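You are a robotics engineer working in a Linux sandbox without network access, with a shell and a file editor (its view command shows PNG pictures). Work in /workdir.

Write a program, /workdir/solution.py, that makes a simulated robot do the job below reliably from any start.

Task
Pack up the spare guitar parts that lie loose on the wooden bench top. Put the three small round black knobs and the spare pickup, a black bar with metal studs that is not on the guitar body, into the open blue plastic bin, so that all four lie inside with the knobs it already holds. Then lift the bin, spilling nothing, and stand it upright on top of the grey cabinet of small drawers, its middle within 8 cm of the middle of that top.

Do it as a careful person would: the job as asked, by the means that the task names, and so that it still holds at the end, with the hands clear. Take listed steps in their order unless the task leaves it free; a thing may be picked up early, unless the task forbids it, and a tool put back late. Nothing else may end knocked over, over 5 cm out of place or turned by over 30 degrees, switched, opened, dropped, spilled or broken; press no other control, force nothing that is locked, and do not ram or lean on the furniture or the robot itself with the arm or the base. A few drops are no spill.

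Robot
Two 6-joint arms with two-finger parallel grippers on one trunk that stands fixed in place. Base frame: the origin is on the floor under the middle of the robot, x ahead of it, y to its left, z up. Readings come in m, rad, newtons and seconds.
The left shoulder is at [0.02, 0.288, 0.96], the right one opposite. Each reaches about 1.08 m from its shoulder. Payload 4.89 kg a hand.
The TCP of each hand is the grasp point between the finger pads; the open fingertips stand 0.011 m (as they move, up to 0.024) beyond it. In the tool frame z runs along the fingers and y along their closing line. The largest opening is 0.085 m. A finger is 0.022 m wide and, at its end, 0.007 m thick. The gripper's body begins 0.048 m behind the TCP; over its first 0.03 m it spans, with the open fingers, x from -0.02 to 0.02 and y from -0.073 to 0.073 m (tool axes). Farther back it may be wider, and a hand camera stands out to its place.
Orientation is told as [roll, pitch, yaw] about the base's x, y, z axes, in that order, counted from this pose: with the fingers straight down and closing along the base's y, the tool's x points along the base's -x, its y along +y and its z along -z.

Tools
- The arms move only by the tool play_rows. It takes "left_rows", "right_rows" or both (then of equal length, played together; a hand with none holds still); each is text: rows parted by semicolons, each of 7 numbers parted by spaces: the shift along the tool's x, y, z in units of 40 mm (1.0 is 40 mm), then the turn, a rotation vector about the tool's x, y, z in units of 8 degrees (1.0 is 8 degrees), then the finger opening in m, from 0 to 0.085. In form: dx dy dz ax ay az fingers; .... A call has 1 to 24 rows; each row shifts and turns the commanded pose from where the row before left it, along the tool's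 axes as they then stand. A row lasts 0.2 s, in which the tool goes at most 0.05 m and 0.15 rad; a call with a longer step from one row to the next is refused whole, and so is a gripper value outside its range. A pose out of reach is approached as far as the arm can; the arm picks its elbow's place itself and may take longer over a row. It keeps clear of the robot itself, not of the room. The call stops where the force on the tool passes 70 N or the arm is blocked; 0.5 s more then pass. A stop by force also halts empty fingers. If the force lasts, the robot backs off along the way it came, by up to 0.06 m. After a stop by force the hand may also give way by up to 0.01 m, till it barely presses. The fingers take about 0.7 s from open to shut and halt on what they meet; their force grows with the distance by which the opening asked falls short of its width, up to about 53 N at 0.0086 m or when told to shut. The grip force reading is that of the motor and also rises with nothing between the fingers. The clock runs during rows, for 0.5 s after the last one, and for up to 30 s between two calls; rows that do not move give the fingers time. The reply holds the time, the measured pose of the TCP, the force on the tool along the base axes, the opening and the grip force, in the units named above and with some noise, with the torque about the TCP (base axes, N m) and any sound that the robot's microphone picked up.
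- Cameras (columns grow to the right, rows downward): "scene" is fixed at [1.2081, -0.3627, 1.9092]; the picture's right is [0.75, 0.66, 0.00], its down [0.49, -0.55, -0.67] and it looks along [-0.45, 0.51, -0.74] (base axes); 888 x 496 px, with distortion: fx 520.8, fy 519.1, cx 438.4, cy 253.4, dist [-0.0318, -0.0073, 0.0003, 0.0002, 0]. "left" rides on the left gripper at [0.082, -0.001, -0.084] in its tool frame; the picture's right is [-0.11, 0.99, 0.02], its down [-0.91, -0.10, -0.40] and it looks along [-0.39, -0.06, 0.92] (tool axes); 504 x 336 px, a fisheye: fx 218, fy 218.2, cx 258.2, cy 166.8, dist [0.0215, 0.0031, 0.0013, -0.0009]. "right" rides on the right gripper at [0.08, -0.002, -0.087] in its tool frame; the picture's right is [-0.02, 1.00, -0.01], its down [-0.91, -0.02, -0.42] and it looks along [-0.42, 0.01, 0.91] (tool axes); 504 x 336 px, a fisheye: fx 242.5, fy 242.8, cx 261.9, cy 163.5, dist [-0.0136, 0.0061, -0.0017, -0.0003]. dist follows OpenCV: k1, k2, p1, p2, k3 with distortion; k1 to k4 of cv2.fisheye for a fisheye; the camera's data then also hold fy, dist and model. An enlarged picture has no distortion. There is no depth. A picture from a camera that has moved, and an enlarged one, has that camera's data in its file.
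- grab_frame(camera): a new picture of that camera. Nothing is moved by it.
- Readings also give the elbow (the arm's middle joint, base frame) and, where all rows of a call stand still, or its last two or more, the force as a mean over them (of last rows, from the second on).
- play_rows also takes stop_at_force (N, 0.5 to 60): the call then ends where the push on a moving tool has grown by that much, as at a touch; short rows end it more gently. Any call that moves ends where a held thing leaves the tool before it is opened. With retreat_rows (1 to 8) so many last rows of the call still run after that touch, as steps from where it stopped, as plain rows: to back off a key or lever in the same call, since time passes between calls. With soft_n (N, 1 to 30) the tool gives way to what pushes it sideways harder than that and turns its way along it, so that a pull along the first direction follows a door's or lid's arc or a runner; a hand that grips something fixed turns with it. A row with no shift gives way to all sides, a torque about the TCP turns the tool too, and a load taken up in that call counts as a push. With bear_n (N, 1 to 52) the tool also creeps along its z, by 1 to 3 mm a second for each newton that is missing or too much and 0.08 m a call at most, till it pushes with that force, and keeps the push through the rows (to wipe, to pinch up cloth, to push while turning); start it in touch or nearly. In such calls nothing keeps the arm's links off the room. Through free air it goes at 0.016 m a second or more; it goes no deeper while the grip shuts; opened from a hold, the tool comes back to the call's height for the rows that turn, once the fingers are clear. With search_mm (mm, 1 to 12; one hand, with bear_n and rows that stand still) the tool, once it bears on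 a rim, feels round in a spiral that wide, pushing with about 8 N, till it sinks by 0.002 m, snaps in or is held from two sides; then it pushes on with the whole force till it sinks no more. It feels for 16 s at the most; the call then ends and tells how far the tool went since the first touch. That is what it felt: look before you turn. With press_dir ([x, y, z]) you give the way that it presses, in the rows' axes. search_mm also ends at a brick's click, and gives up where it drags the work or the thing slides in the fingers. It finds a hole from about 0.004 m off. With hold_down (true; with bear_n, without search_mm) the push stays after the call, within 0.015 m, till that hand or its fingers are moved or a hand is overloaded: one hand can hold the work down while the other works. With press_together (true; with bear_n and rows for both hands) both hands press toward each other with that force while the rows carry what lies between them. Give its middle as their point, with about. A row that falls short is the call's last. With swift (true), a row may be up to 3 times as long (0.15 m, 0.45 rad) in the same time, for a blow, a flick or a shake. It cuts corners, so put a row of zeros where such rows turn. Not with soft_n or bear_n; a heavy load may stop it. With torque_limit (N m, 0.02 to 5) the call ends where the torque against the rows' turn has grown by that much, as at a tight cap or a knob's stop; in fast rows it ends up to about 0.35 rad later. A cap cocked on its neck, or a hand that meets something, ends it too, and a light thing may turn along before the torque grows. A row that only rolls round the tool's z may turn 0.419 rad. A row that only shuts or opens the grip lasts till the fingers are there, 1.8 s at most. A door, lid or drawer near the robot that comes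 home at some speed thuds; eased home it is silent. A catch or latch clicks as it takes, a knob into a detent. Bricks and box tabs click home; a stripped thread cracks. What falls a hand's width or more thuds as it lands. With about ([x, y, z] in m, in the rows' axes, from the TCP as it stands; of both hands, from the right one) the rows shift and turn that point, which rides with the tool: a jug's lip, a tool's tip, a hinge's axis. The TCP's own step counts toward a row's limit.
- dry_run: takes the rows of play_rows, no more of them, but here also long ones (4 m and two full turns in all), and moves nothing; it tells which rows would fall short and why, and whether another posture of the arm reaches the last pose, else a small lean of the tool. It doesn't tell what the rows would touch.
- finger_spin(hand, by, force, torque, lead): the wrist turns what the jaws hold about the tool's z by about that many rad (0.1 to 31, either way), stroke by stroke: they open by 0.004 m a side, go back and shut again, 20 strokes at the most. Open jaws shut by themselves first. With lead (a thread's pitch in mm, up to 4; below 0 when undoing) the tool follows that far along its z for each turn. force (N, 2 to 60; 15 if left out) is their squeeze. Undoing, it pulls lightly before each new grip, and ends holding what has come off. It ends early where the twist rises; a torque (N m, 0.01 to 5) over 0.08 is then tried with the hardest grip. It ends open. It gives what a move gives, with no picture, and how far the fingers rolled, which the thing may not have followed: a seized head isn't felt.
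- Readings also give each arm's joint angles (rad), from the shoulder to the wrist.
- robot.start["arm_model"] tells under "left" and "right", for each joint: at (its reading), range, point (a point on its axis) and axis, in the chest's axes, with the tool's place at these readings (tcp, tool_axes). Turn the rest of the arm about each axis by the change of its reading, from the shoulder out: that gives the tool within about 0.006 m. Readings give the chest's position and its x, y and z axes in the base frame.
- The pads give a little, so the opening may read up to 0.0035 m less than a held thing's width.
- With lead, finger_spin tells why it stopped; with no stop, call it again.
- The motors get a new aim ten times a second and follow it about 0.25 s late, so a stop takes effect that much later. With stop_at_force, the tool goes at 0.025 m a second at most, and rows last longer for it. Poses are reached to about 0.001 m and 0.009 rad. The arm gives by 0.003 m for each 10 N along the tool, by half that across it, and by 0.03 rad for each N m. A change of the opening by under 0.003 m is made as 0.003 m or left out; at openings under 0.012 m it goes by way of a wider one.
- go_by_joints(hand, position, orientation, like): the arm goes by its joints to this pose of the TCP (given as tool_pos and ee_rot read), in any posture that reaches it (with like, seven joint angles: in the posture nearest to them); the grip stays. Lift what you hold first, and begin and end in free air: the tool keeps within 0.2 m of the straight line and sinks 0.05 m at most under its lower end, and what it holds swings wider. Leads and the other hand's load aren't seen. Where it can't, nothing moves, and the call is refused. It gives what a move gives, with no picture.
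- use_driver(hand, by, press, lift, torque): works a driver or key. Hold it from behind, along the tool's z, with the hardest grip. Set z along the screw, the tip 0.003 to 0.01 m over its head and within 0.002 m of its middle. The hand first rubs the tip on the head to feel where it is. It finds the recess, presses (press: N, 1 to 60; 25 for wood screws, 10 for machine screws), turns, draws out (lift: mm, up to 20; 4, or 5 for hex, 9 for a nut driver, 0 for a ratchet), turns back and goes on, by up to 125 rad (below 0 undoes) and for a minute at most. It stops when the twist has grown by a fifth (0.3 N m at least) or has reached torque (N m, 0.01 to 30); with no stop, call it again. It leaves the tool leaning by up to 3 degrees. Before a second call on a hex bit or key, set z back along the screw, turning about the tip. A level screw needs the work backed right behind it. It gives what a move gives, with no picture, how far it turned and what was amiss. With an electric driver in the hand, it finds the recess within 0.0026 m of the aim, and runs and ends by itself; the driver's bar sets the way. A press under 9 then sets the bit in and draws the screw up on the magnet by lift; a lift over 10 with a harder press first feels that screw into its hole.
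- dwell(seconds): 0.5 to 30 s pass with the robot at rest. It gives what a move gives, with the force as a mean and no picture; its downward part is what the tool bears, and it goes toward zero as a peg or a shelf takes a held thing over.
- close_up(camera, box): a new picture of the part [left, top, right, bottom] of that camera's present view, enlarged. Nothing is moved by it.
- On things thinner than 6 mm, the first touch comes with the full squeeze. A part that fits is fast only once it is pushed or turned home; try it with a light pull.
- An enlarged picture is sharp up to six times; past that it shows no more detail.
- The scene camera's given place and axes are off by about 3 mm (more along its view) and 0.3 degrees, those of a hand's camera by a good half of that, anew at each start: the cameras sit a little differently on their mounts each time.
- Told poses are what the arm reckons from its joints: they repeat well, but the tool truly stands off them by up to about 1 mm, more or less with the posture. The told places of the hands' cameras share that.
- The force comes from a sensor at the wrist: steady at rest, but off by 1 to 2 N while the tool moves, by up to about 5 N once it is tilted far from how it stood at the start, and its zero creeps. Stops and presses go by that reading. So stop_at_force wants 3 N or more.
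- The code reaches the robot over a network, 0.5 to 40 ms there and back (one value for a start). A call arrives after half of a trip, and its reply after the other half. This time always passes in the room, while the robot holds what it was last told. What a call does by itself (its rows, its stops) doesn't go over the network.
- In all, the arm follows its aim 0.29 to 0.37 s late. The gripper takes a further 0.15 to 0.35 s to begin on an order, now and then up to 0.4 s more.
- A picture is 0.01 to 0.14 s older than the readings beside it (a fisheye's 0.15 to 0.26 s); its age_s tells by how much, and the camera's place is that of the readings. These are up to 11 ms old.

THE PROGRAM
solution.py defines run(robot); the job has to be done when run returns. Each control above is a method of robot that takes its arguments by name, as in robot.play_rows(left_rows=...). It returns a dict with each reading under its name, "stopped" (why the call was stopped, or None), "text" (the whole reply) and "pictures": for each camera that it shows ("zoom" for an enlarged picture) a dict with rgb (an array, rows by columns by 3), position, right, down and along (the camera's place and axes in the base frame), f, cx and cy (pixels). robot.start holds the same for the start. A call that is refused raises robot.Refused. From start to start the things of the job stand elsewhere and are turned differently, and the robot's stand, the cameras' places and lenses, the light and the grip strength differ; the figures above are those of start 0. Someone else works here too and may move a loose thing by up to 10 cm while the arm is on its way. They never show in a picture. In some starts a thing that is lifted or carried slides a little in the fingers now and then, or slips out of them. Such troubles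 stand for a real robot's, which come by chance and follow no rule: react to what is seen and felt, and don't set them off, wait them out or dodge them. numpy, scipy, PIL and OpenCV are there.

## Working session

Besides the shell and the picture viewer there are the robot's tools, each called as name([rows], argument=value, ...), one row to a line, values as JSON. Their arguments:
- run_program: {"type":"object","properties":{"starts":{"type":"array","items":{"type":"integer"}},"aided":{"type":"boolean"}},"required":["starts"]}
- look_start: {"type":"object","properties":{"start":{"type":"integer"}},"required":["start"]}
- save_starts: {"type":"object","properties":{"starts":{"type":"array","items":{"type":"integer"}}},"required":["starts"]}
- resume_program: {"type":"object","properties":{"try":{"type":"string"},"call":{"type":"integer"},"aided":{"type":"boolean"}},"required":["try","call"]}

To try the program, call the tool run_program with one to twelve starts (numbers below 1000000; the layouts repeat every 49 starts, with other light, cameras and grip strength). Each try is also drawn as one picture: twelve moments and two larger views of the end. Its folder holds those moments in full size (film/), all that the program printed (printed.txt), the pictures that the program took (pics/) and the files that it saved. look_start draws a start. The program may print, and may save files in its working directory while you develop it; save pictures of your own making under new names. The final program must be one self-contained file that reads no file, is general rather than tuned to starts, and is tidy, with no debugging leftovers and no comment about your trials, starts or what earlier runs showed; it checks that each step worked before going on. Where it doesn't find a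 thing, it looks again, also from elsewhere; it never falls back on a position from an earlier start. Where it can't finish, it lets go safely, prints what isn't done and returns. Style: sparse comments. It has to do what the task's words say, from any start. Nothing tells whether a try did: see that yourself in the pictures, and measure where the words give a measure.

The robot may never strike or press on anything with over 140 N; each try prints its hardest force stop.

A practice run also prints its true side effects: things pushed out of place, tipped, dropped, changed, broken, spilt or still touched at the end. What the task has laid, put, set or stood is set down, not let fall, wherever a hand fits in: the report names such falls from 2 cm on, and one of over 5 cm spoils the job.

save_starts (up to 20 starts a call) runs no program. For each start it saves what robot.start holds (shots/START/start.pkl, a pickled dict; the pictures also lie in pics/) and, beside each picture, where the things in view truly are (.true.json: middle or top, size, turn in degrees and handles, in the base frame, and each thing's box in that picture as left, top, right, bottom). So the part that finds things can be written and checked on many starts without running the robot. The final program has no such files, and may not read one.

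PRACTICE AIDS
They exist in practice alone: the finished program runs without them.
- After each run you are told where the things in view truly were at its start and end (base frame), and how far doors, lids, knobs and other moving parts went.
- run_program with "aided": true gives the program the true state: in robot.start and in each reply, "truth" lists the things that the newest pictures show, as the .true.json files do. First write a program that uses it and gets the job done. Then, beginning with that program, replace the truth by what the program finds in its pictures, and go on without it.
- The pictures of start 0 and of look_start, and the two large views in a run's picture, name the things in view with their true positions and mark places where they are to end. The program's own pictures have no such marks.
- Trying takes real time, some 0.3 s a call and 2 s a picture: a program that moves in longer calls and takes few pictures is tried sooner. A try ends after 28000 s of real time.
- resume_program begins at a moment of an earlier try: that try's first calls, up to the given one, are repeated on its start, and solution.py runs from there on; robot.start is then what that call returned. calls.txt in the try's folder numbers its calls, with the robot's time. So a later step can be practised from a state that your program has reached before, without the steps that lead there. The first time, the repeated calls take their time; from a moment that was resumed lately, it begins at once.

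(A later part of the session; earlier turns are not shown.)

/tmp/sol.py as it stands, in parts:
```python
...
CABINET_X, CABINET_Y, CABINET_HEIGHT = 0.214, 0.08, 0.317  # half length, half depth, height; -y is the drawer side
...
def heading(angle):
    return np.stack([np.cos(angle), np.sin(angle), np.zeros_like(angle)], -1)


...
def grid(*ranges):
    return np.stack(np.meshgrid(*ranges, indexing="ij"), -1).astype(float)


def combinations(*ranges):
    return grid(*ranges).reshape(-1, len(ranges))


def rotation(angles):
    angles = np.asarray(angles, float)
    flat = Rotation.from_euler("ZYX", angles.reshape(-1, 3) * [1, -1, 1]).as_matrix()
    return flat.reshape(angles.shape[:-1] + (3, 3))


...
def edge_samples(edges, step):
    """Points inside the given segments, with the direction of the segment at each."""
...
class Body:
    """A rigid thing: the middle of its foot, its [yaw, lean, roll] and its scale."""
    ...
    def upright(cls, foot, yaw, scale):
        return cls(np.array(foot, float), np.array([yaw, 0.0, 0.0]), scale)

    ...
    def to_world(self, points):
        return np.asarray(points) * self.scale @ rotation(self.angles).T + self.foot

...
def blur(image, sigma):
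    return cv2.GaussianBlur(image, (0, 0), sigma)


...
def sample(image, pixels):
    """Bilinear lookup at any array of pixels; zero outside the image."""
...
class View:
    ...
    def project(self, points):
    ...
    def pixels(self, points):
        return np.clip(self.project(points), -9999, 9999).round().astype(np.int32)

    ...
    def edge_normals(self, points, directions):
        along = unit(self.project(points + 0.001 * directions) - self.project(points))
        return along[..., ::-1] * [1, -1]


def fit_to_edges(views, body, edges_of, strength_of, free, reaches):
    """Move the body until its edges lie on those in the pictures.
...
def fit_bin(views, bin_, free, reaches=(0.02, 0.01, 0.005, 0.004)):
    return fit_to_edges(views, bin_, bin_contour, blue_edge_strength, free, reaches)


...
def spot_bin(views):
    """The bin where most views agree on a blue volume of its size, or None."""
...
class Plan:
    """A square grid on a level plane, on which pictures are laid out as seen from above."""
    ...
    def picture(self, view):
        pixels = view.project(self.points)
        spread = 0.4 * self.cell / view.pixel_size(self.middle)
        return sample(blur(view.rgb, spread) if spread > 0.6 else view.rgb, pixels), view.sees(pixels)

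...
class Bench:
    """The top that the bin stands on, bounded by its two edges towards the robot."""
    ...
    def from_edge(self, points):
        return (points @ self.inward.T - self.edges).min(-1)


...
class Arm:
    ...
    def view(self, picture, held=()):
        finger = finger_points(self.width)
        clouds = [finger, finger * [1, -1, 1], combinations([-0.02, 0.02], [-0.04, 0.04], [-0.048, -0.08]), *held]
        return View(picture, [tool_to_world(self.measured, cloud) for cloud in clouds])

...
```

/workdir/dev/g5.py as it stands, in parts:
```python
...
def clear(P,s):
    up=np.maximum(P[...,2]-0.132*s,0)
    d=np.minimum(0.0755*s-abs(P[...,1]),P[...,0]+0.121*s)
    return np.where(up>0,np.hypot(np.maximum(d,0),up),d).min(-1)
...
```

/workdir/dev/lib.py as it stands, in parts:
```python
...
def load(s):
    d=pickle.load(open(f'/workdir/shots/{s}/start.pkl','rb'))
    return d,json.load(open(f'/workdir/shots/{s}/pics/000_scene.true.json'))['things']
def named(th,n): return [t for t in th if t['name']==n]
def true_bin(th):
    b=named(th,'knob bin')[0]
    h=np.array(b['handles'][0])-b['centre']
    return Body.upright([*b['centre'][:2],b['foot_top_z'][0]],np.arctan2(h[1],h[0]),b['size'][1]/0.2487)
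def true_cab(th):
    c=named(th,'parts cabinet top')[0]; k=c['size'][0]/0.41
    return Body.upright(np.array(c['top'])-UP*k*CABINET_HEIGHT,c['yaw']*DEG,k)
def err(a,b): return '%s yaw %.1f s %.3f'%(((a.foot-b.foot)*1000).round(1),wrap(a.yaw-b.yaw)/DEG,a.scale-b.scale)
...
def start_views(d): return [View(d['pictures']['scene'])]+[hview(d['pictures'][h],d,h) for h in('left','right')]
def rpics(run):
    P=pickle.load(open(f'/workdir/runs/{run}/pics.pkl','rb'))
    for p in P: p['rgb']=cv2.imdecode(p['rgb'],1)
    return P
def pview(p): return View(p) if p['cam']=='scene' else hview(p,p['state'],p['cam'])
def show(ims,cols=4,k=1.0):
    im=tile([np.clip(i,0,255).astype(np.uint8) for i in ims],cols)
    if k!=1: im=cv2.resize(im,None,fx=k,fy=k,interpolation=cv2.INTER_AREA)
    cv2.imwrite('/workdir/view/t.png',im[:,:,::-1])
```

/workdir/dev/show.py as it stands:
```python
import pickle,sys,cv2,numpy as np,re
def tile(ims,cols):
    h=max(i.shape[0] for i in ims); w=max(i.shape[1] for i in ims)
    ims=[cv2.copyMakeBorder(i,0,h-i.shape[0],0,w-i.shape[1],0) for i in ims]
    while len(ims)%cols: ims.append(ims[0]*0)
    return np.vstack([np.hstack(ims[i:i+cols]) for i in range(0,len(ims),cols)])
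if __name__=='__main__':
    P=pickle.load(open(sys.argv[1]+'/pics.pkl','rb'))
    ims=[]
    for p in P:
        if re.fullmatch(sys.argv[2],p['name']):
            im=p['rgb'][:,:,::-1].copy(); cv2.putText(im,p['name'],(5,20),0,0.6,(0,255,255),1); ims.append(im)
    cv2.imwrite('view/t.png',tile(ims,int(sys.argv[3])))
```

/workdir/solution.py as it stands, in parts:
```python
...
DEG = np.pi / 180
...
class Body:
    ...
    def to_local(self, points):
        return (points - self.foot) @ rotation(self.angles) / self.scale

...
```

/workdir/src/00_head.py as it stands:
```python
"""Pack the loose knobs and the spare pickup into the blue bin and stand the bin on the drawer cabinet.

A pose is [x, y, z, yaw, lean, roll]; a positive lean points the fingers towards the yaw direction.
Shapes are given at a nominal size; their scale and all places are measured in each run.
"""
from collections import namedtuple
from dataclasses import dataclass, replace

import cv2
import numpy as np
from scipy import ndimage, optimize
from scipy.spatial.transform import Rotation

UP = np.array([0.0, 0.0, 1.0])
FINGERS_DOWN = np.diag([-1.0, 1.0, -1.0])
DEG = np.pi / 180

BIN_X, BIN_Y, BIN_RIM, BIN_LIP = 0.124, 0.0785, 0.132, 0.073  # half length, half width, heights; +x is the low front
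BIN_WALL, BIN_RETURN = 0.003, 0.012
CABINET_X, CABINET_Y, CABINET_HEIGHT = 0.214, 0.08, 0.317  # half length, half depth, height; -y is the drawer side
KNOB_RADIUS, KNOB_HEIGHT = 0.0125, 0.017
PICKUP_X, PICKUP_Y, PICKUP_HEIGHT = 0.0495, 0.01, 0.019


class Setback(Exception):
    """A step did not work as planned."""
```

View /workdir/view/t.png

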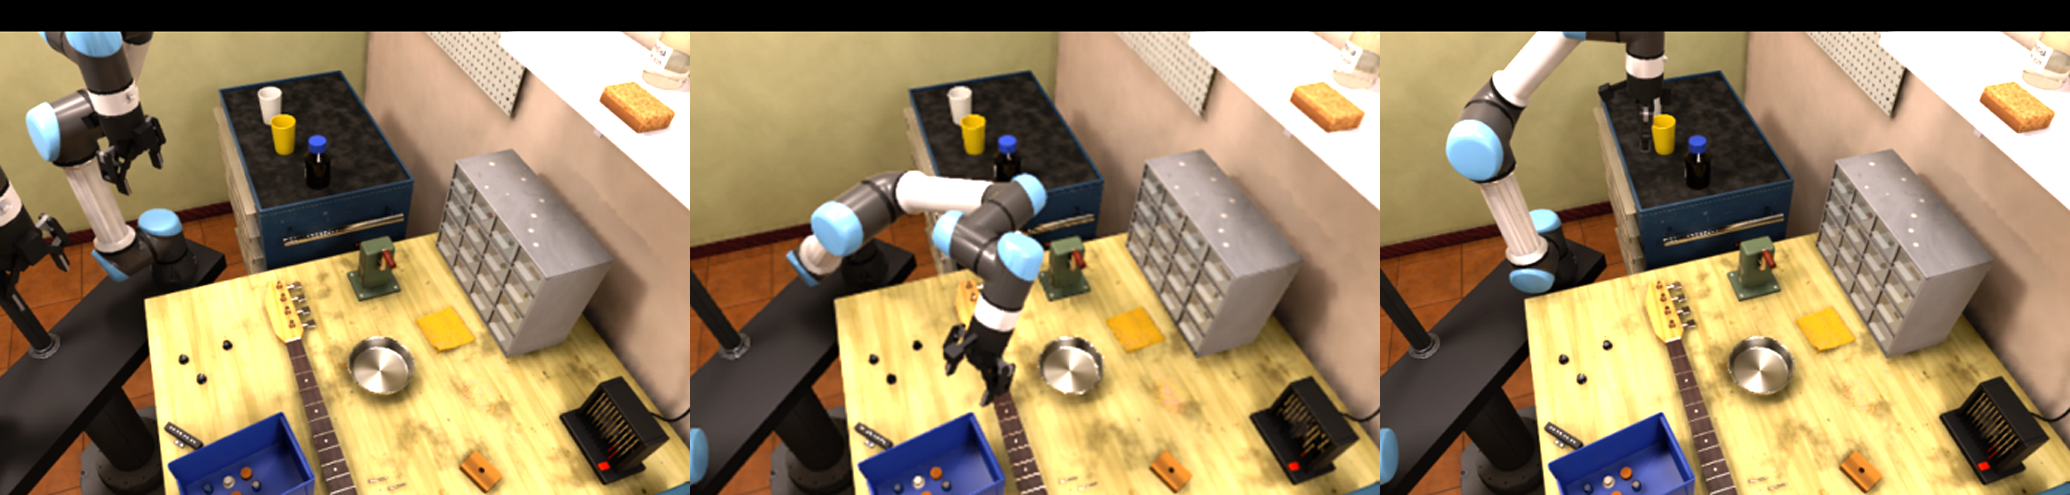

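```bash
cd /workdir/dev && cat > t4.py <<'EOF'
from lib import *
R=[]
for s in range(39):
    d,th=load(s); c=true_cab(th); b=true_bin(th)
    base=np.array(d['arm_model']['left']['point'][0])+d['chest position']
    l=c.to_local(base)
    du,dn=(-0.262-l[0])*c.scale,(-0.95-l[1])*c.scale
    R.append((np.hypot(du,max(dn,0)),s,du,dn,base[2]-b.foot[2],c.yaw/DEG,c.scale,np.linalg.norm((c.foot-base)[:2])))
for r in sorted(R)[:16]: print(np.round(r,3))
print(np.round(sorted(r[4] for r in R),3))
EOF
python t4.py; cd ..; cat > dev/e5.py <<'EOF'
def run(robot):
    print({k:v for k,v in robot.start.items() if 'left' in k})
EOF
cat src/*.py dev/rec.py dev/e5.py > solution.py
```

```text
[  0.195   9.      0.195  -0.094   0.057 -50.      1.      0.971]
[  0.2     6.      0.2    -0.085   0.047 -45.      1.017   0.997]
[  0.218   8.      0.218  -0.129   0.053 -45.      1.      0.951]
[ 0.218 17.     0.218 -0.096  0.049  4.     1.012  0.992]
[  0.223  24.      0.223  -0.038   0.176 -41.      0.873   0.911]
[  0.224  38.      0.224  -0.087   0.17  -40.      0.878   0.874]
[  0.225  32.      0.225  -0.149   0.087 -40.      0.973   0.912]
[  0.226   7.      0.226  -0.126   0.074 -47.      0.993   0.951]
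[  0.228   4.      0.228  -0.098   0.056 -40.      0.998   0.98 ]
[  0.23   25.      0.23   -0.123   0.037 -48.      1.022   0.983]
[  0.23   19.      0.23   -0.054   0.129 -43.      0.924   0.95 ]
[  0.23   36.      0.23   -0.094   0.052 -49.      1.02    1.006]
[ 0.235 34.     0.235 -0.183  0.054 -2.     1.017  0.929]
[  0.235  31.      0.235  -0.108   0.056 -47.      1.002   0.98 ]
[  0.236  23.      0.236  -0.106   0.085 -44.      0.973   0.955]
[  0.238  21.      0.238  -0.121   0.076 -48.      0.993   0.961]
[0.037 0.041 0.047 0.049 0.051 0.052 0.053 0.054 0.054 0.056 0.056 0.057 0.065 0.068 0.068 0.072 0.074 0.076 0.078 0.078 0.085 0.087 0.129 0.129 0.131 0.131 0.138 0.147 0.147 0.152 0.159 0.16  0.163
 0.163 0.169 0.17  0.172 0.176 0.182]
```

resume_program(try="007_start6", call=5, aided=true)

```text
start 6: the program ran to its end; ended at 14 s after 0 calls; force stops 0; side effects: none; picture: runs/008_start6/film.png
truly, at the start (base frame, m): control knob middle [0.445, 0.083, 0.922], turned 98.0 degrees; knob bin middle [0.702, -0.097, 0.981], turned -35.0 degrees; control knob middle [0.37, 0.107, 0.922], turned 101.0 degrees; control knob middle [0.444, 0.196, 0.922], turned -116.0 degrees; spare pickup middle [0.501, -0.068, 0.923], turned -2.0 degrees; parts cabinet top top [1.013, 0.713, 1.236], turned -45.0 degrees
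truly, at the end (base frame, m): control knob middle [0.445, 0.083, 0.922], turned 98.0 degrees; knob bin middle [0.702, -0.097, 0.981], turned -35.0 degrees; control knob middle [0.37, 0.107, 0.922], turned 101.0 degrees; control knob middle [0.444, 0.196, 0.922], turned -116.0 degrees; spare pickup middle [0.501, -0.068, 0.923], turned -2.0 degrees; parts cabinet top top [1.013, 0.713, 1.236], turned -45.0 degrees; cap middle [0.405, 0.776, 1.173], turned -94.0 degrees; bottle of fretboard oil middle [0.405, 0.776, 1.106], turned -94.0 degrees; winder crank middle [0.739, 0.532, 1.075], turned to 0.0 degrees (shut 0.0, open 360.0); winder bobbin middle [0.66, 0.611, 1.032], turned to 0.0 degrees (shut 0.0, open 360.0)
truly, parts that move: winder crank turns from 0 (shut) to 360 (open) degrees: 0 at the start, 0 to 0 on the way, 0 at the end; winder bobbin turns from 0 (shut) to 360 (open) degrees: 0 at the start, 0 to 0 on the way, 0 at the end
{'left_tool_pos': [0.4369, 0.4742, 1.393], 'left_ee_rot': [-0.005, 0.091, 0.586], 'left_force': [-0.5, 0.2, -0.9], 'left_torque': [-0.03, -0.09, 0.01], 'left_width': 0.0852, 'left_grip_force': 0.1, 'left_joint angles': [-0.511, -0.04, 0.0, 0.89, 0.759, 1.56, 0.075], 'left_elbow': [0.049, 0.4061, 1.385], "left joints allow a turn about the tool's z of": [2.967, -2.967], 'the left upper arm leant on something, up to 46 N': '', 'stopped in row 20 (left hand)': 'the arm was blocked; the commanded pose is now the measured one'}
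```

```bash
cd /workdir/dev && cat >> lib.py <<'EOF'
RUNS=[(int(r.split('start')[1]),r.split('/')[-1]) for r in sorted(glob.glob('/workdir/runs/00[67]_*')) if r[-7:]!='_start6']
EOF
cat > t5.py <<'EOF'
from lib import *
for s,r in RUNS:
    d,th=load(s); tb=true_bin(th); P=rpics(r); V=start_views(d)
    t=time.time(); b=spot_bin(V); t1=time.time()-t
    Z=[pview(p) for p in P if p['name']=='bin' and p['zoom']]
    t=time.time()
    b2,sh=fit_bin(Z,b,[0,1,2,3,6],(0.02,0.01,0.005,0.003,0.003))
    b3,sh3=fit_bin(Z+V[1:],b,[0,1,2,3,6],(0.02,0.01,0.005,0.003,0.003))
    b4=replace(b2,foot=np.array([*b2.foot[:2],tb.foot[2]])); b4,sh4=fit_bin(Z,b4,[0,1,3,6],(0.01,0.005,0.003,0.003))
    print(s,'%.1f'%t1,err(b2,tb),'%.2f |'%sh,err(b3,tb),'|',err(b4,tb),'%.2f'%sh4)
EOF
python t5.py
```

```text
17 0.6 [ 2.2 -2.  -3.6] yaw -0.3 s 0.007 0.81 | [ 1.5 -0.6  5.4] yaw -0.3 s -0.014 | [ 2.3 -1.6  0. ] yaw -0.4 s -0.001 0.74
2 0.5 [3.2 0.5 3.4] yaw -0.5 s -0.014 0.91 | [2.9 0.3 6.2] yaw -0.3 s -0.020 | [3.1 1.1 0. ] yaw -0.4 s -0.004 0.92
1 0.6 [ 1.3  1.8 10.9] yaw -0.2 s -0.045 0.51 | [0.5 1.6 7.4] yaw 0.0 s -0.034 | [0.5 2.6 0. ] yaw 0.7 s -0.010 0.45
10 0.6 [ 2.  -0.5  0.8] yaw -0.0 s -0.005 0.88 | [ 2.  -0.6  1.8] yaw -0.0 s -0.007 | [ 2.2 -0.6  0. ] yaw 0.0 s -0.004 0.86
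12 0.6 [ 1.7  2.5 -1.5] yaw 0.1 s 0.003 0.76 | [0.9 1.1 6.8] yaw 0.3 s -0.012 | [1.3 1.9 0. ] yaw 0.1 s -0.000 0.75
15 0.6 [4.  1.4 5.3] yaw -0.0 s -0.016 0.73 | [3.9 1.6 4.2] yaw -0.1 s -0.014 | [4.2 1.3 0. ] yaw -0.1 s -0.003 0.69
19 0.6 [ 3.2 -0.5  4.1] yaw 0.5 s -0.010 0.77 | [2.8 0.5 1.7] yaw 0.2 s -0.001 | [ 3.2 -1.4  0. ] yaw 0.8 s -0.004 0.75
23 0.6 [-1.3  4.6 -5.9] yaw 0.3 s 0.019 0.83 | [-0.4  2.9 -4. ] yaw 0.5 s 0.019 | [-0.8  2.7  0. ] yaw 0.7 s 0.008 0.72
26 0.6 [ 2.2 -0.9 -6.8] yaw -0.3 s 0.017 0.93 | [0.7 0.5 6.6] yaw -0.2 s -0.015 | [ 1.3 -0.2  0. ] yaw -0.4 s 0.002 0.93
31 0.6 [-0.5  1.3 -6.7] yaw 0.4 s 0.018 0.86 | [1.4 2.5 4.3] yaw 0.3 s -0.016 | [-0.4  0.5  0. ] yaw 0.6 s 0.008 0.74
35 0.6 [ 1.7  1.6 -4.2] yaw -0.1 s 0.008 0.88 | [2.  0.9 1.9] yaw 0.1 s -0.008 | [1.6 1.2 0. ] yaw 0.1 s -0.001 0.82
4 0.5 [ 1.4 -4.2 -5.9] yaw 0.0 s 0.007 0.83 | [ 1.3 -4.2 -4.8] yaw 0.1 s 0.004 | [ 0.8 -3.8  0. ] yaw 0.1 s -0.008 0.85
7 0.6 [0.8 3.6 2.8] yaw 0.3 s -0.016 0.71 | [0.1 2.9 7.4] yaw 0.2 s -0.030 | [0.2 3.3 0. ] yaw -0.1 s -0.007 0.73
```

```bash
cd /workdir/dev && cat > t6.py <<'EOF'
from lib import *
ims=[]
for s,r in RUNS[:12]:
    d,th=load(s); c=true_cab(th); P=rpics(r)
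    Q=[p for p in P if p['name']=='pan'][1:2]+[p for p in P if p['name']=='cab' and p['zoom']][:1]
    for p in Q:
        im=p['rgb'].copy(); v=pview(p)
        for q in v.pixels(c.to_world(combinations([-CABINET_X,CABINET_X],[-CABINET_Y,CABINET_Y],[0,CABINET_HEIGHT]))): cv2.circle(im,q,2,(255,0,0),-1)
        if p['zoom']: im=im[50:386]
        cv2.putText(im,str(s),(5,20),0,0.7,(255,255,0),2); ims.append(im)
show(ims,4,0.85)
EOF
python t6.py
```

```text
(no output)
```

View /workdir/view/t.png

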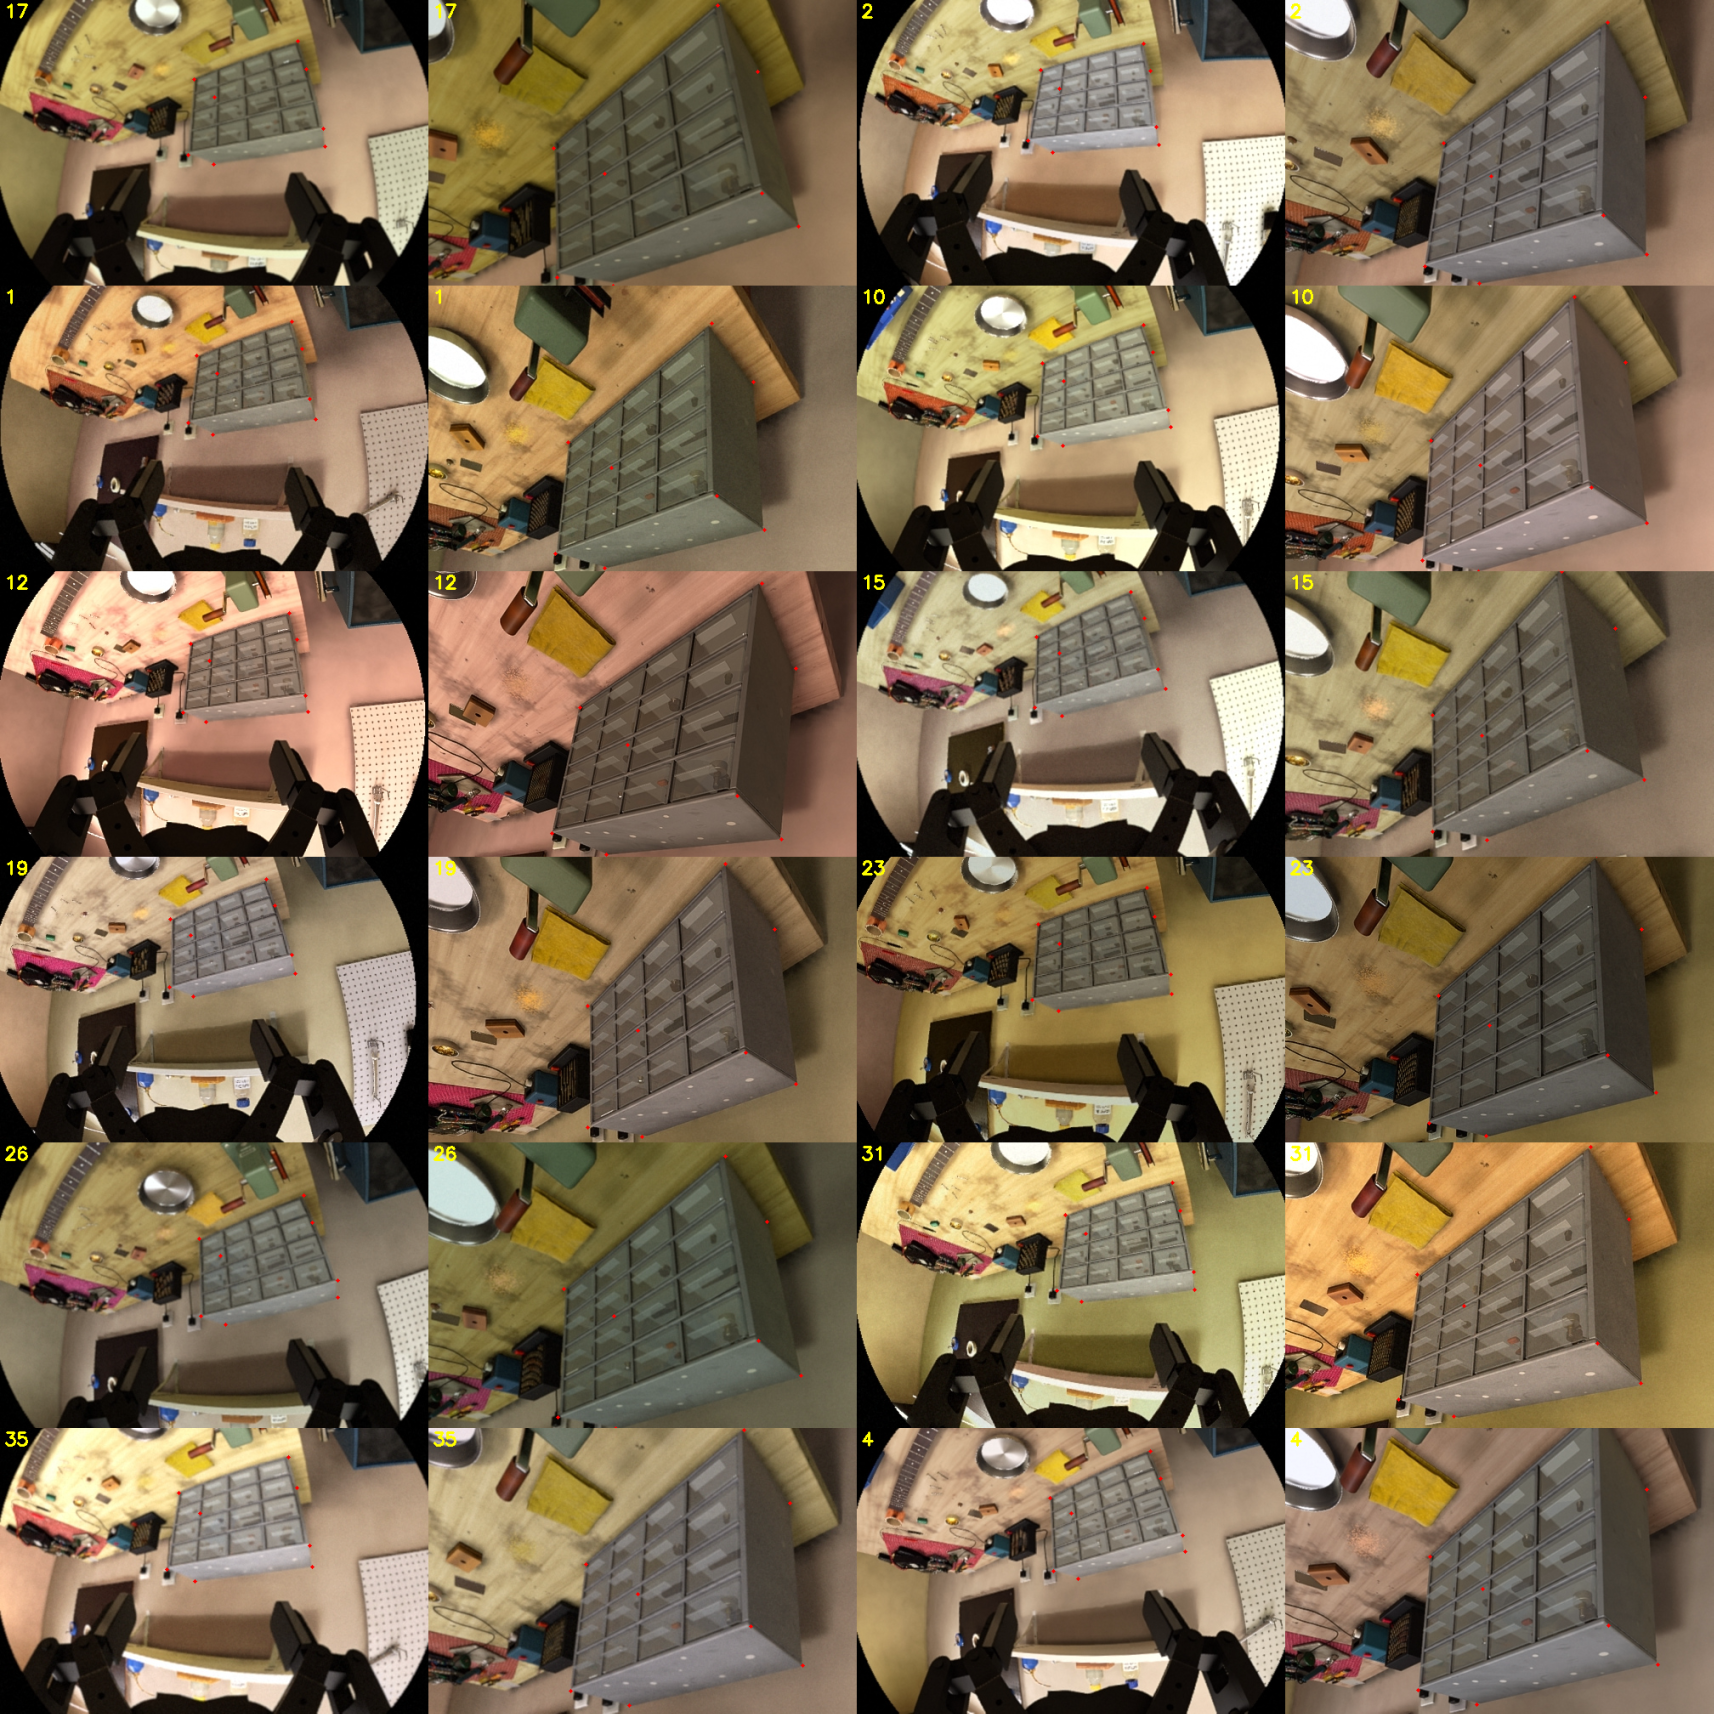

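```bash
cd /workdir/dev && cat > t6.py <<'EOF'
from lib import *
F=[];S=[];T=[]
for s,r in RUNS:
    d,th=load(s); c=true_cab(th); P=rpics(r)
    Q=[pview(p) for p in P if p['name']=='cab' and p['zoom']]
    g=grid(np.arange(0.35,-0.03,-0.001),np.arange(-0.25,0.25,0.001))
    F.append(sample(Q[1].rgb,Q[1].project(c.to_world(np.stack([g[...,1],0*g[...,0]-0.08,g[...,0]],-1)))))
    S.append(sample(Q[0].rgb,Q[0].project(c.to_world(np.stack([g[...,1],0*g[...,0]-0.08,g[...,0]],-1)))))
    T.append(sample(Q[0].rgb,Q[0].project(c.to_world(np.stack([0*g[...,1]-0.21,g[...,1],g[...,0]],-1)))))
ims=[F[1],S[1],T[1]]+[np.mean(x,0) for x in(F,S,T)]
out=[]
for im in ims:
    im=(im*1.5).clip(0,255).astype(np.uint8).copy()
    for x in range(0,500,50):
        for y in range(0,380,50): cv2.circle(im,(x,y),1,(255,0,0),-1)
    out.append(im)
show(out,3,1.0)
EOF
python t6.py
```

```text
(no output)
```

View /workdir/view/t.png

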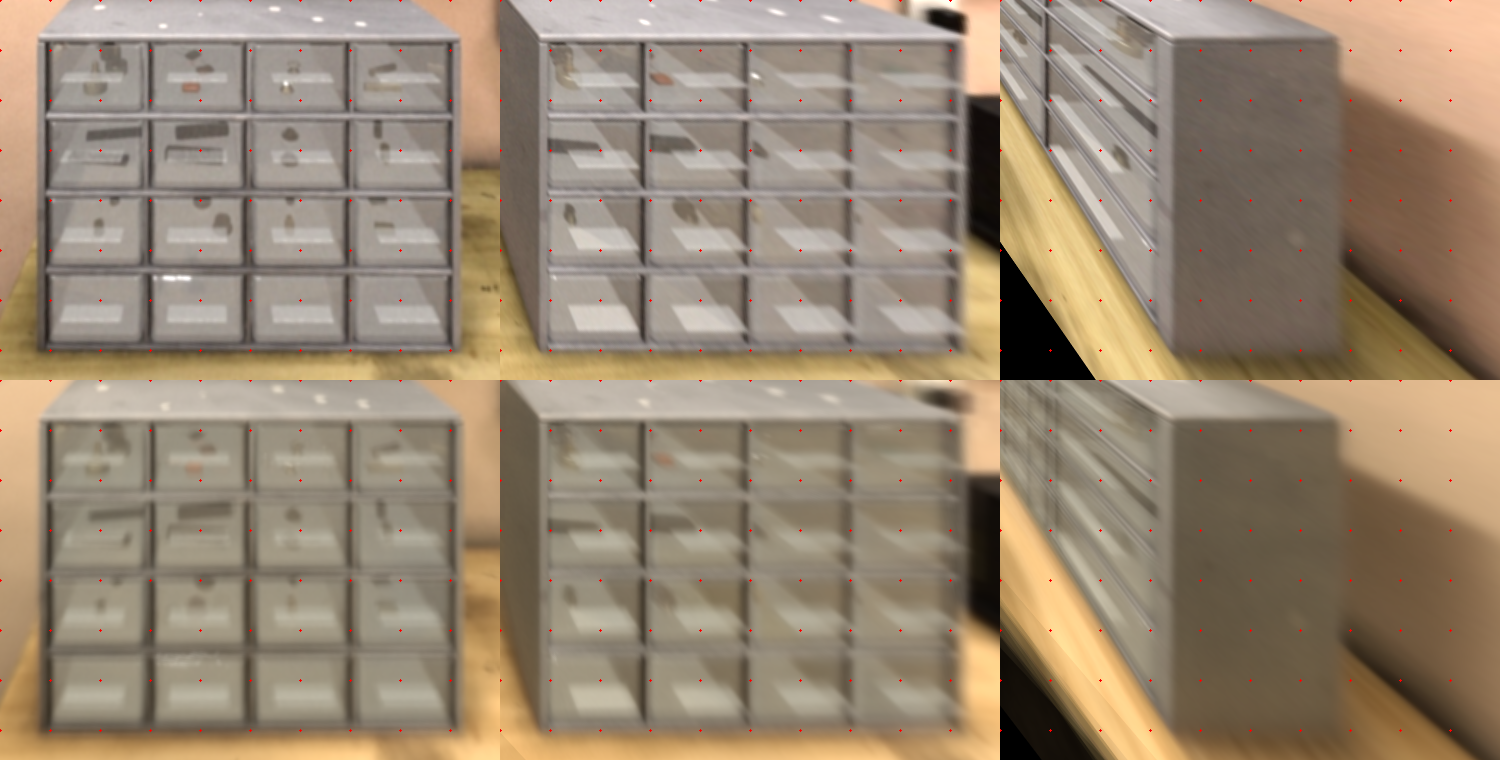

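```bash
cd /workdir && sed -i 's/CABINET_X, CABINET_Y, CABINET_HEIGHT = 0.214, 0.08, 0.317/CABINET_X, CABINET_Y, CABINET_HEIGHT = 0.21, 0.083, 0.312/' src/00_head.py && sed -i "s/np.array(c\['top'\])-UP\*k\*CABINET_HEIGHT/np.array(c['top'])-UP*k*0.317/" dev/lib.py dev/rec.py && cat > src/23_cabinet.py <<'EOF'
# ---------------------------------------------------------------- seeing the cabinet

def cabinet_edges(step):
    """Points on the edges of the case, their directions, and the normals of the two faces that meet at each."""
    half = np.array([CABINET_X, CABINET_Y, CABINET_HEIGHT / 2])
    points, directions, faces = [], [], []
    for axis in range(3):
        along, first, second = np.roll(np.eye(3), -axis, axis=0)
        for a, b in combinations([-1, 1], [-1, 1]):
            middle = (a * first + b * second + UP) * half
            samples, ways = edge_samples([(middle - along * half, middle + along * half)], step)
            points.append(samples)
            directions.append(ways)
            faces.append(np.tile([a * first, b * second], (len(samples), 1, 1)))
    return np.vstack(points), np.vstack(directions), np.vstack(faces)


def faces_eye(eye, points, faces):
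    return (((eye[..., None, :] - points)[..., None, :] * faces).sum(-1) > 0).any(-1)


def cabinet_contour(view, cabinet):
    local, directions, faces = cabinet_edges(0.01)
    keep = faces_eye(cabinet.to_local(view.position), local, faces)
    return local[keep], view.edge_normals(cabinet.to_world(local[keep]), directions[keep] @ rotation(cabinet.angles).T)


def colour_edge_strength(view, pixels, normals):
    """The step in brightness and, with more weight, in tint across the normals."""
    step = np.log((sample(view.rgb, pixels + 1.5 * normals) + 20) / (sample(view.rgb, pixels - 1.5 * normals) + 20))
    mean = step.mean(-1)
    return 25 * np.hypot(mean, 3 * np.linalg.norm(step - mean[..., None], axis=-1))


def cabinet_likeness(view, feet, yaw, scale):
    """How well the picture's edges run along those of a cabinet standing at each of the feet."""
    log = np.log(blur(view.rgb, 1) + 20)
    slope = cv2.Sobel(log, -1, 1, 0) + 1j * cv2.Sobel(log, -1, 0, 1)
    doubled = (slope ** 2).sum(-1)
    doubled /= abs(doubled) + 0.02
    field = blur(np.stack([doubled.real, doubled.imag], -1).astype(np.float32) * view.clear[..., None], 1.5)
    turn = rotation([yaw, 0, 0])
    local, directions, faces = cabinet_edges(0.04)
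    world = feet[:, None] + local * scale @ turn.T
    pixels, normals = view.project(world), view.edge_normals(world, directions @ turn.T)
    agreement = ((sample(field, pixels) @ [1, -1j]) * (normals @ [1, 1j]) ** 2).real
    facing = faces_eye((view.position - feet) @ turn / scale, local, faces)
    inside = combinations([-0.16, -0.05, 0.05, 0.16], [0], [0.06, 0.16, 0.26]) * scale @ turn.T
    rgb = sample(blur(view.rgb, 2), view.project(feet[:, None] + inside))
    grey = (np.ptp(rgb, axis=-1) < 0.35 * rgb.max(-1)) & (rgb.max(-1) > 30)
    return (agreement * facing).sum(1) / facing.sum(1).clip(1) * grey.mean(1)


def fit_cabinet(views, cabinet, free=(0, 1, 3, 6)):
    return fit_to_edges(views, cabinet, cabinet_contour, colour_edge_strength, list(free), (0.02, 0.012, 0.008))


def spot_cabinet(views, bench, scale):
    """The grey case of the cabinet's size that stands square on the bench, or None."""
    feet = combinations(np.arange(0.2, 1.4, 0.014), np.arange(-1.3, 1.4, 0.014), [bench.middle[2]])
    feet = feet[bench.from_edge(feet) > CABINET_Y]
    yaws = bench.yaw + np.array([0, np.pi / 2])
    likeness = np.array([sum(cabinet_likeness(view, feet, yaw, scale) for view in views) for yaw in yaws])
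    turn, place = np.unravel_index(likeness.argmax(), likeness.shape)
    yaw = yaws[turn] + np.pi * (feet[place] @ heading(yaws[turn] + np.pi / 2) < 0)
    cabinet, share = fit_cabinet(views, Body.upright(feet[place], yaw, scale), (0, 1, 3))
    spot_cabinet.dbg = (likeness.max(), likeness[:, np.linalg.norm(feet - feet[place], axis=1) > 0.06].max(), share)
    return cabinet if likeness.max() > 0.5 and share > 0.4 else None


EOF
cd dev && cat > t7.py <<'EOF'
from lib import *
for s,r in RUNS:
    d,th=load(s); tb=true_bin(th); c=true_cab(th); P=rpics(r); V=start_views(d)
    Z=[pview(p) for p in P if p['name']=='bin' and p['zoom']]
    b=replace(tb,scale=tb.scale+np.random.uniform(-.012,.012))
    B=Bench(V,b)
    W=[pview(p) for p in P if p['name']=='pan']
    t=time.time(); e=spot_cabinet(W,B,b.scale); t=time.time()-t; dbg=spot_cabinet.dbg
    e0=spot_cabinet(W[:2],B,b.scale)
    if e is None: print(s,'none',np.round(dbg,2)); continue
    C=[pview(p) for p in P if p['name']=='cab' and p['zoom']]
    f,sh=fit_cabinet(C+W,e); g,sh2=fit_cabinet(C[:1]+W[:2],e)
    print(s,'%.1fs'%t,np.round(dbg,2),np.round(spot_cabinet.dbg,2),err(e,c),'|',err(f,c),'%.2f |'%sh,err(g,c),'%.2f'%sh2)
EOF
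python t7.py
```

```text
17 0.8s [1.79 0.96 0.73] [1.31 0.68 0.69] [ 2.8  2.7 -0.1] yaw -0.8 s -0.015 | [-0.2 -2.4 -0.1] yaw -0.0 s 0.003 0.87 | [-4.  -0.5 -0.1] yaw -0.4 s 0.004 0.84
2 1.0s [1.93 0.87 0.86] [1.47 0.73 0.92] [-0.8  2.  -0.6] yaw -0.2 s -0.006 | [ 0.7  1.3 -0.6] yaw -0.1 s 0.007 0.97 | [ 1.5  2.  -0.6] yaw -0.3 s 0.006 0.97
1 0.9s [1.9  0.85 0.83] [1.3  0.58 0.8 ] [0.7 5.4 0.3] yaw 0.1 s -0.007 | [1.5 3.  0.3] yaw 0.3 s 0.003 0.90 | [2.1 2.9 0.3] yaw 0.4 s 0.002 0.84
10 1.0s [1.73 0.89 0.76] [1.41 0.69 0.81] [-3.4  1.3 -0.3] yaw 0.1 s -0.005 | [-1.8  0.3 -0.3] yaw 0.1 s 0.008 0.88 | [-1.7  1.6 -0.3] yaw -0.1 s 0.006 0.91
12 1.0s [1.62 0.74 0.85] [1.4  0.67 0.91] [2.4 3.9 1. ] yaw -1.2 s -0.007 | [0.3 0.9 1. ] yaw -0.5 s -0.000 0.92 | [-0.3  0.5  1. ] yaw -0.4 s 0.001 0.97
15 0.9s [1.65 0.87 0.8 ] [1.12 0.61 0.73] [ 0.  -2.6  0.3] yaw -0.6 s 0.010 | [-1.5 -0.7  0.3] yaw -0.6 s 0.000 0.91 | [-2.2  0.2  0.3] yaw -0.9 s -0.002 0.92
19 1.0s [1.9  0.88 0.88] [1.35 0.68 0.9 ] [3.2 7.6 0. ] yaw 0.3 s 0.005 | [2.4 6.1 0. ] yaw 0.5 s 0.007 0.88 | [1.4 6.1 0. ] yaw 0.5 s 0.005 0.90
23 1.1s [2.11 0.85 0.8 ] [1.58 0.77 0.81] [0.9 1.1 0.5] yaw -0.6 s 0.001 | [2.5 0.4 0.5] yaw -0.5 s 0.009 0.92 | [3.8 0.5 0.5] yaw -0.5 s 0.009 0.92
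26 0.9s [1.77 0.93 0.66] [1.36 0.77 0.64] [ 6.1  2.2 -0.1] yaw 0.4 s -0.004 | [ 1.8  1.6 -0.1] yaw 0.9 s 0.012 0.89 | [ 2.5  5.2 -0.1] yaw 0.4 s 0.015 0.91
31 1.1s [2.23 0.87 0.73] [1.47 0.7  0.67] [ 5.8  6.1 -0.2] yaw -0.2 s -0.007 | [ 5.   4.6 -0.2] yaw 0.5 s 0.011 0.95 | [ 4.4  5.  -0.2] yaw 0.7 s 0.010 0.96
35 1.1s [1.99 0.98 0.79] [1.38 0.69 0.81] [-0.7 -2.3 -0.1] yaw 0.3 s -0.006 | [-0.4 -0.2 -0.1] yaw -0.1 s 0.007 0.93 | [ 0.3  0.8 -0.1] yaw -0.2 s 0.008 0.94
4 1.0s [1.76 0.86 0.76] [1.21 0.66 0.66] [ 5.7 -4.4  0.2] yaw 0.0 s 0.007 | [ 0.1 -1.1  0.2] yaw 0.1 s 0.002 0.83 | [-2.1 -0.   0.2] yaw 0.3 s -0.000 0.80
7 1.1s [1.88 0.76 0.81] [1.5  0.59 0.87] [ 4.4  4.3 -0.3] yaw 0.4 s 0.003 | [ 6.3  2.9 -0.3] yaw 0.4 s 0.010 0.88 | [ 9.9  3.9 -0.3] yaw 0.6 s 0.012 0.92
```

```bash
cd /workdir && sed -i '/spot_cabinet.dbg/d; s/likeness.max() > 0.5 and share > 0.4/likeness.max() > 0.36 * len(views) and share > 0.5/' src/23_cabinet.py && cd dev && cat > t8.py <<'EOF'
from lib import *
K=[];U=[]
for s in range(39):
    d,th=load(s); k=true_bin(th).scale
    K+=[np.r_[t['size'],np.diff(t['foot_top_z'])]/k for t in named(th,'control knob')]; U+=[np.r_[t['size'],np.diff(t['foot_top_z'])]/k for t in named(th,'spare pickup')]
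print(len(K),np.min(K,0).round(4),np.max(K,0).round(4)); print(len(U),np.min(U,0).round(4),np.max(U,0).round(4))
ims=[]
for s,r in RUNS:
    d,th=load(s); P=rpics(r); z0=true_bin(th).foot[2]
    Q=[p for p in P if p['name'] in('control knob','spare pickup') and p['zoom']]
    T=named(th,'control knob')+named(th,'spare pickup')
    for p in Q:
        v=pview(p); aim=v.position+v.axes[:,2]*(z0-v.position[2])/v.axes[2,2]
        t=min(named(p['truth'],p['name']),key=lambda t:np.linalg.norm(t['centre']-aim))
        im=Plan(t['centre'],0.055,0.0005).picture(v)[0].astype(np.uint8); cv2.putText(im,str(s),(5,20),0,0.6,(255,0,0),2); ims.append(im)
show(ims,8,0.9)
EOF
python t8.py
```

```text
117 [0.0249 0.0249 0.0164 0.016 ] [0.0259 0.0259 0.0174 0.0178]
39 [0.0988 0.0312 0.0186 0.0182] [0.1001 0.0322 0.0195 0.02  ]
```

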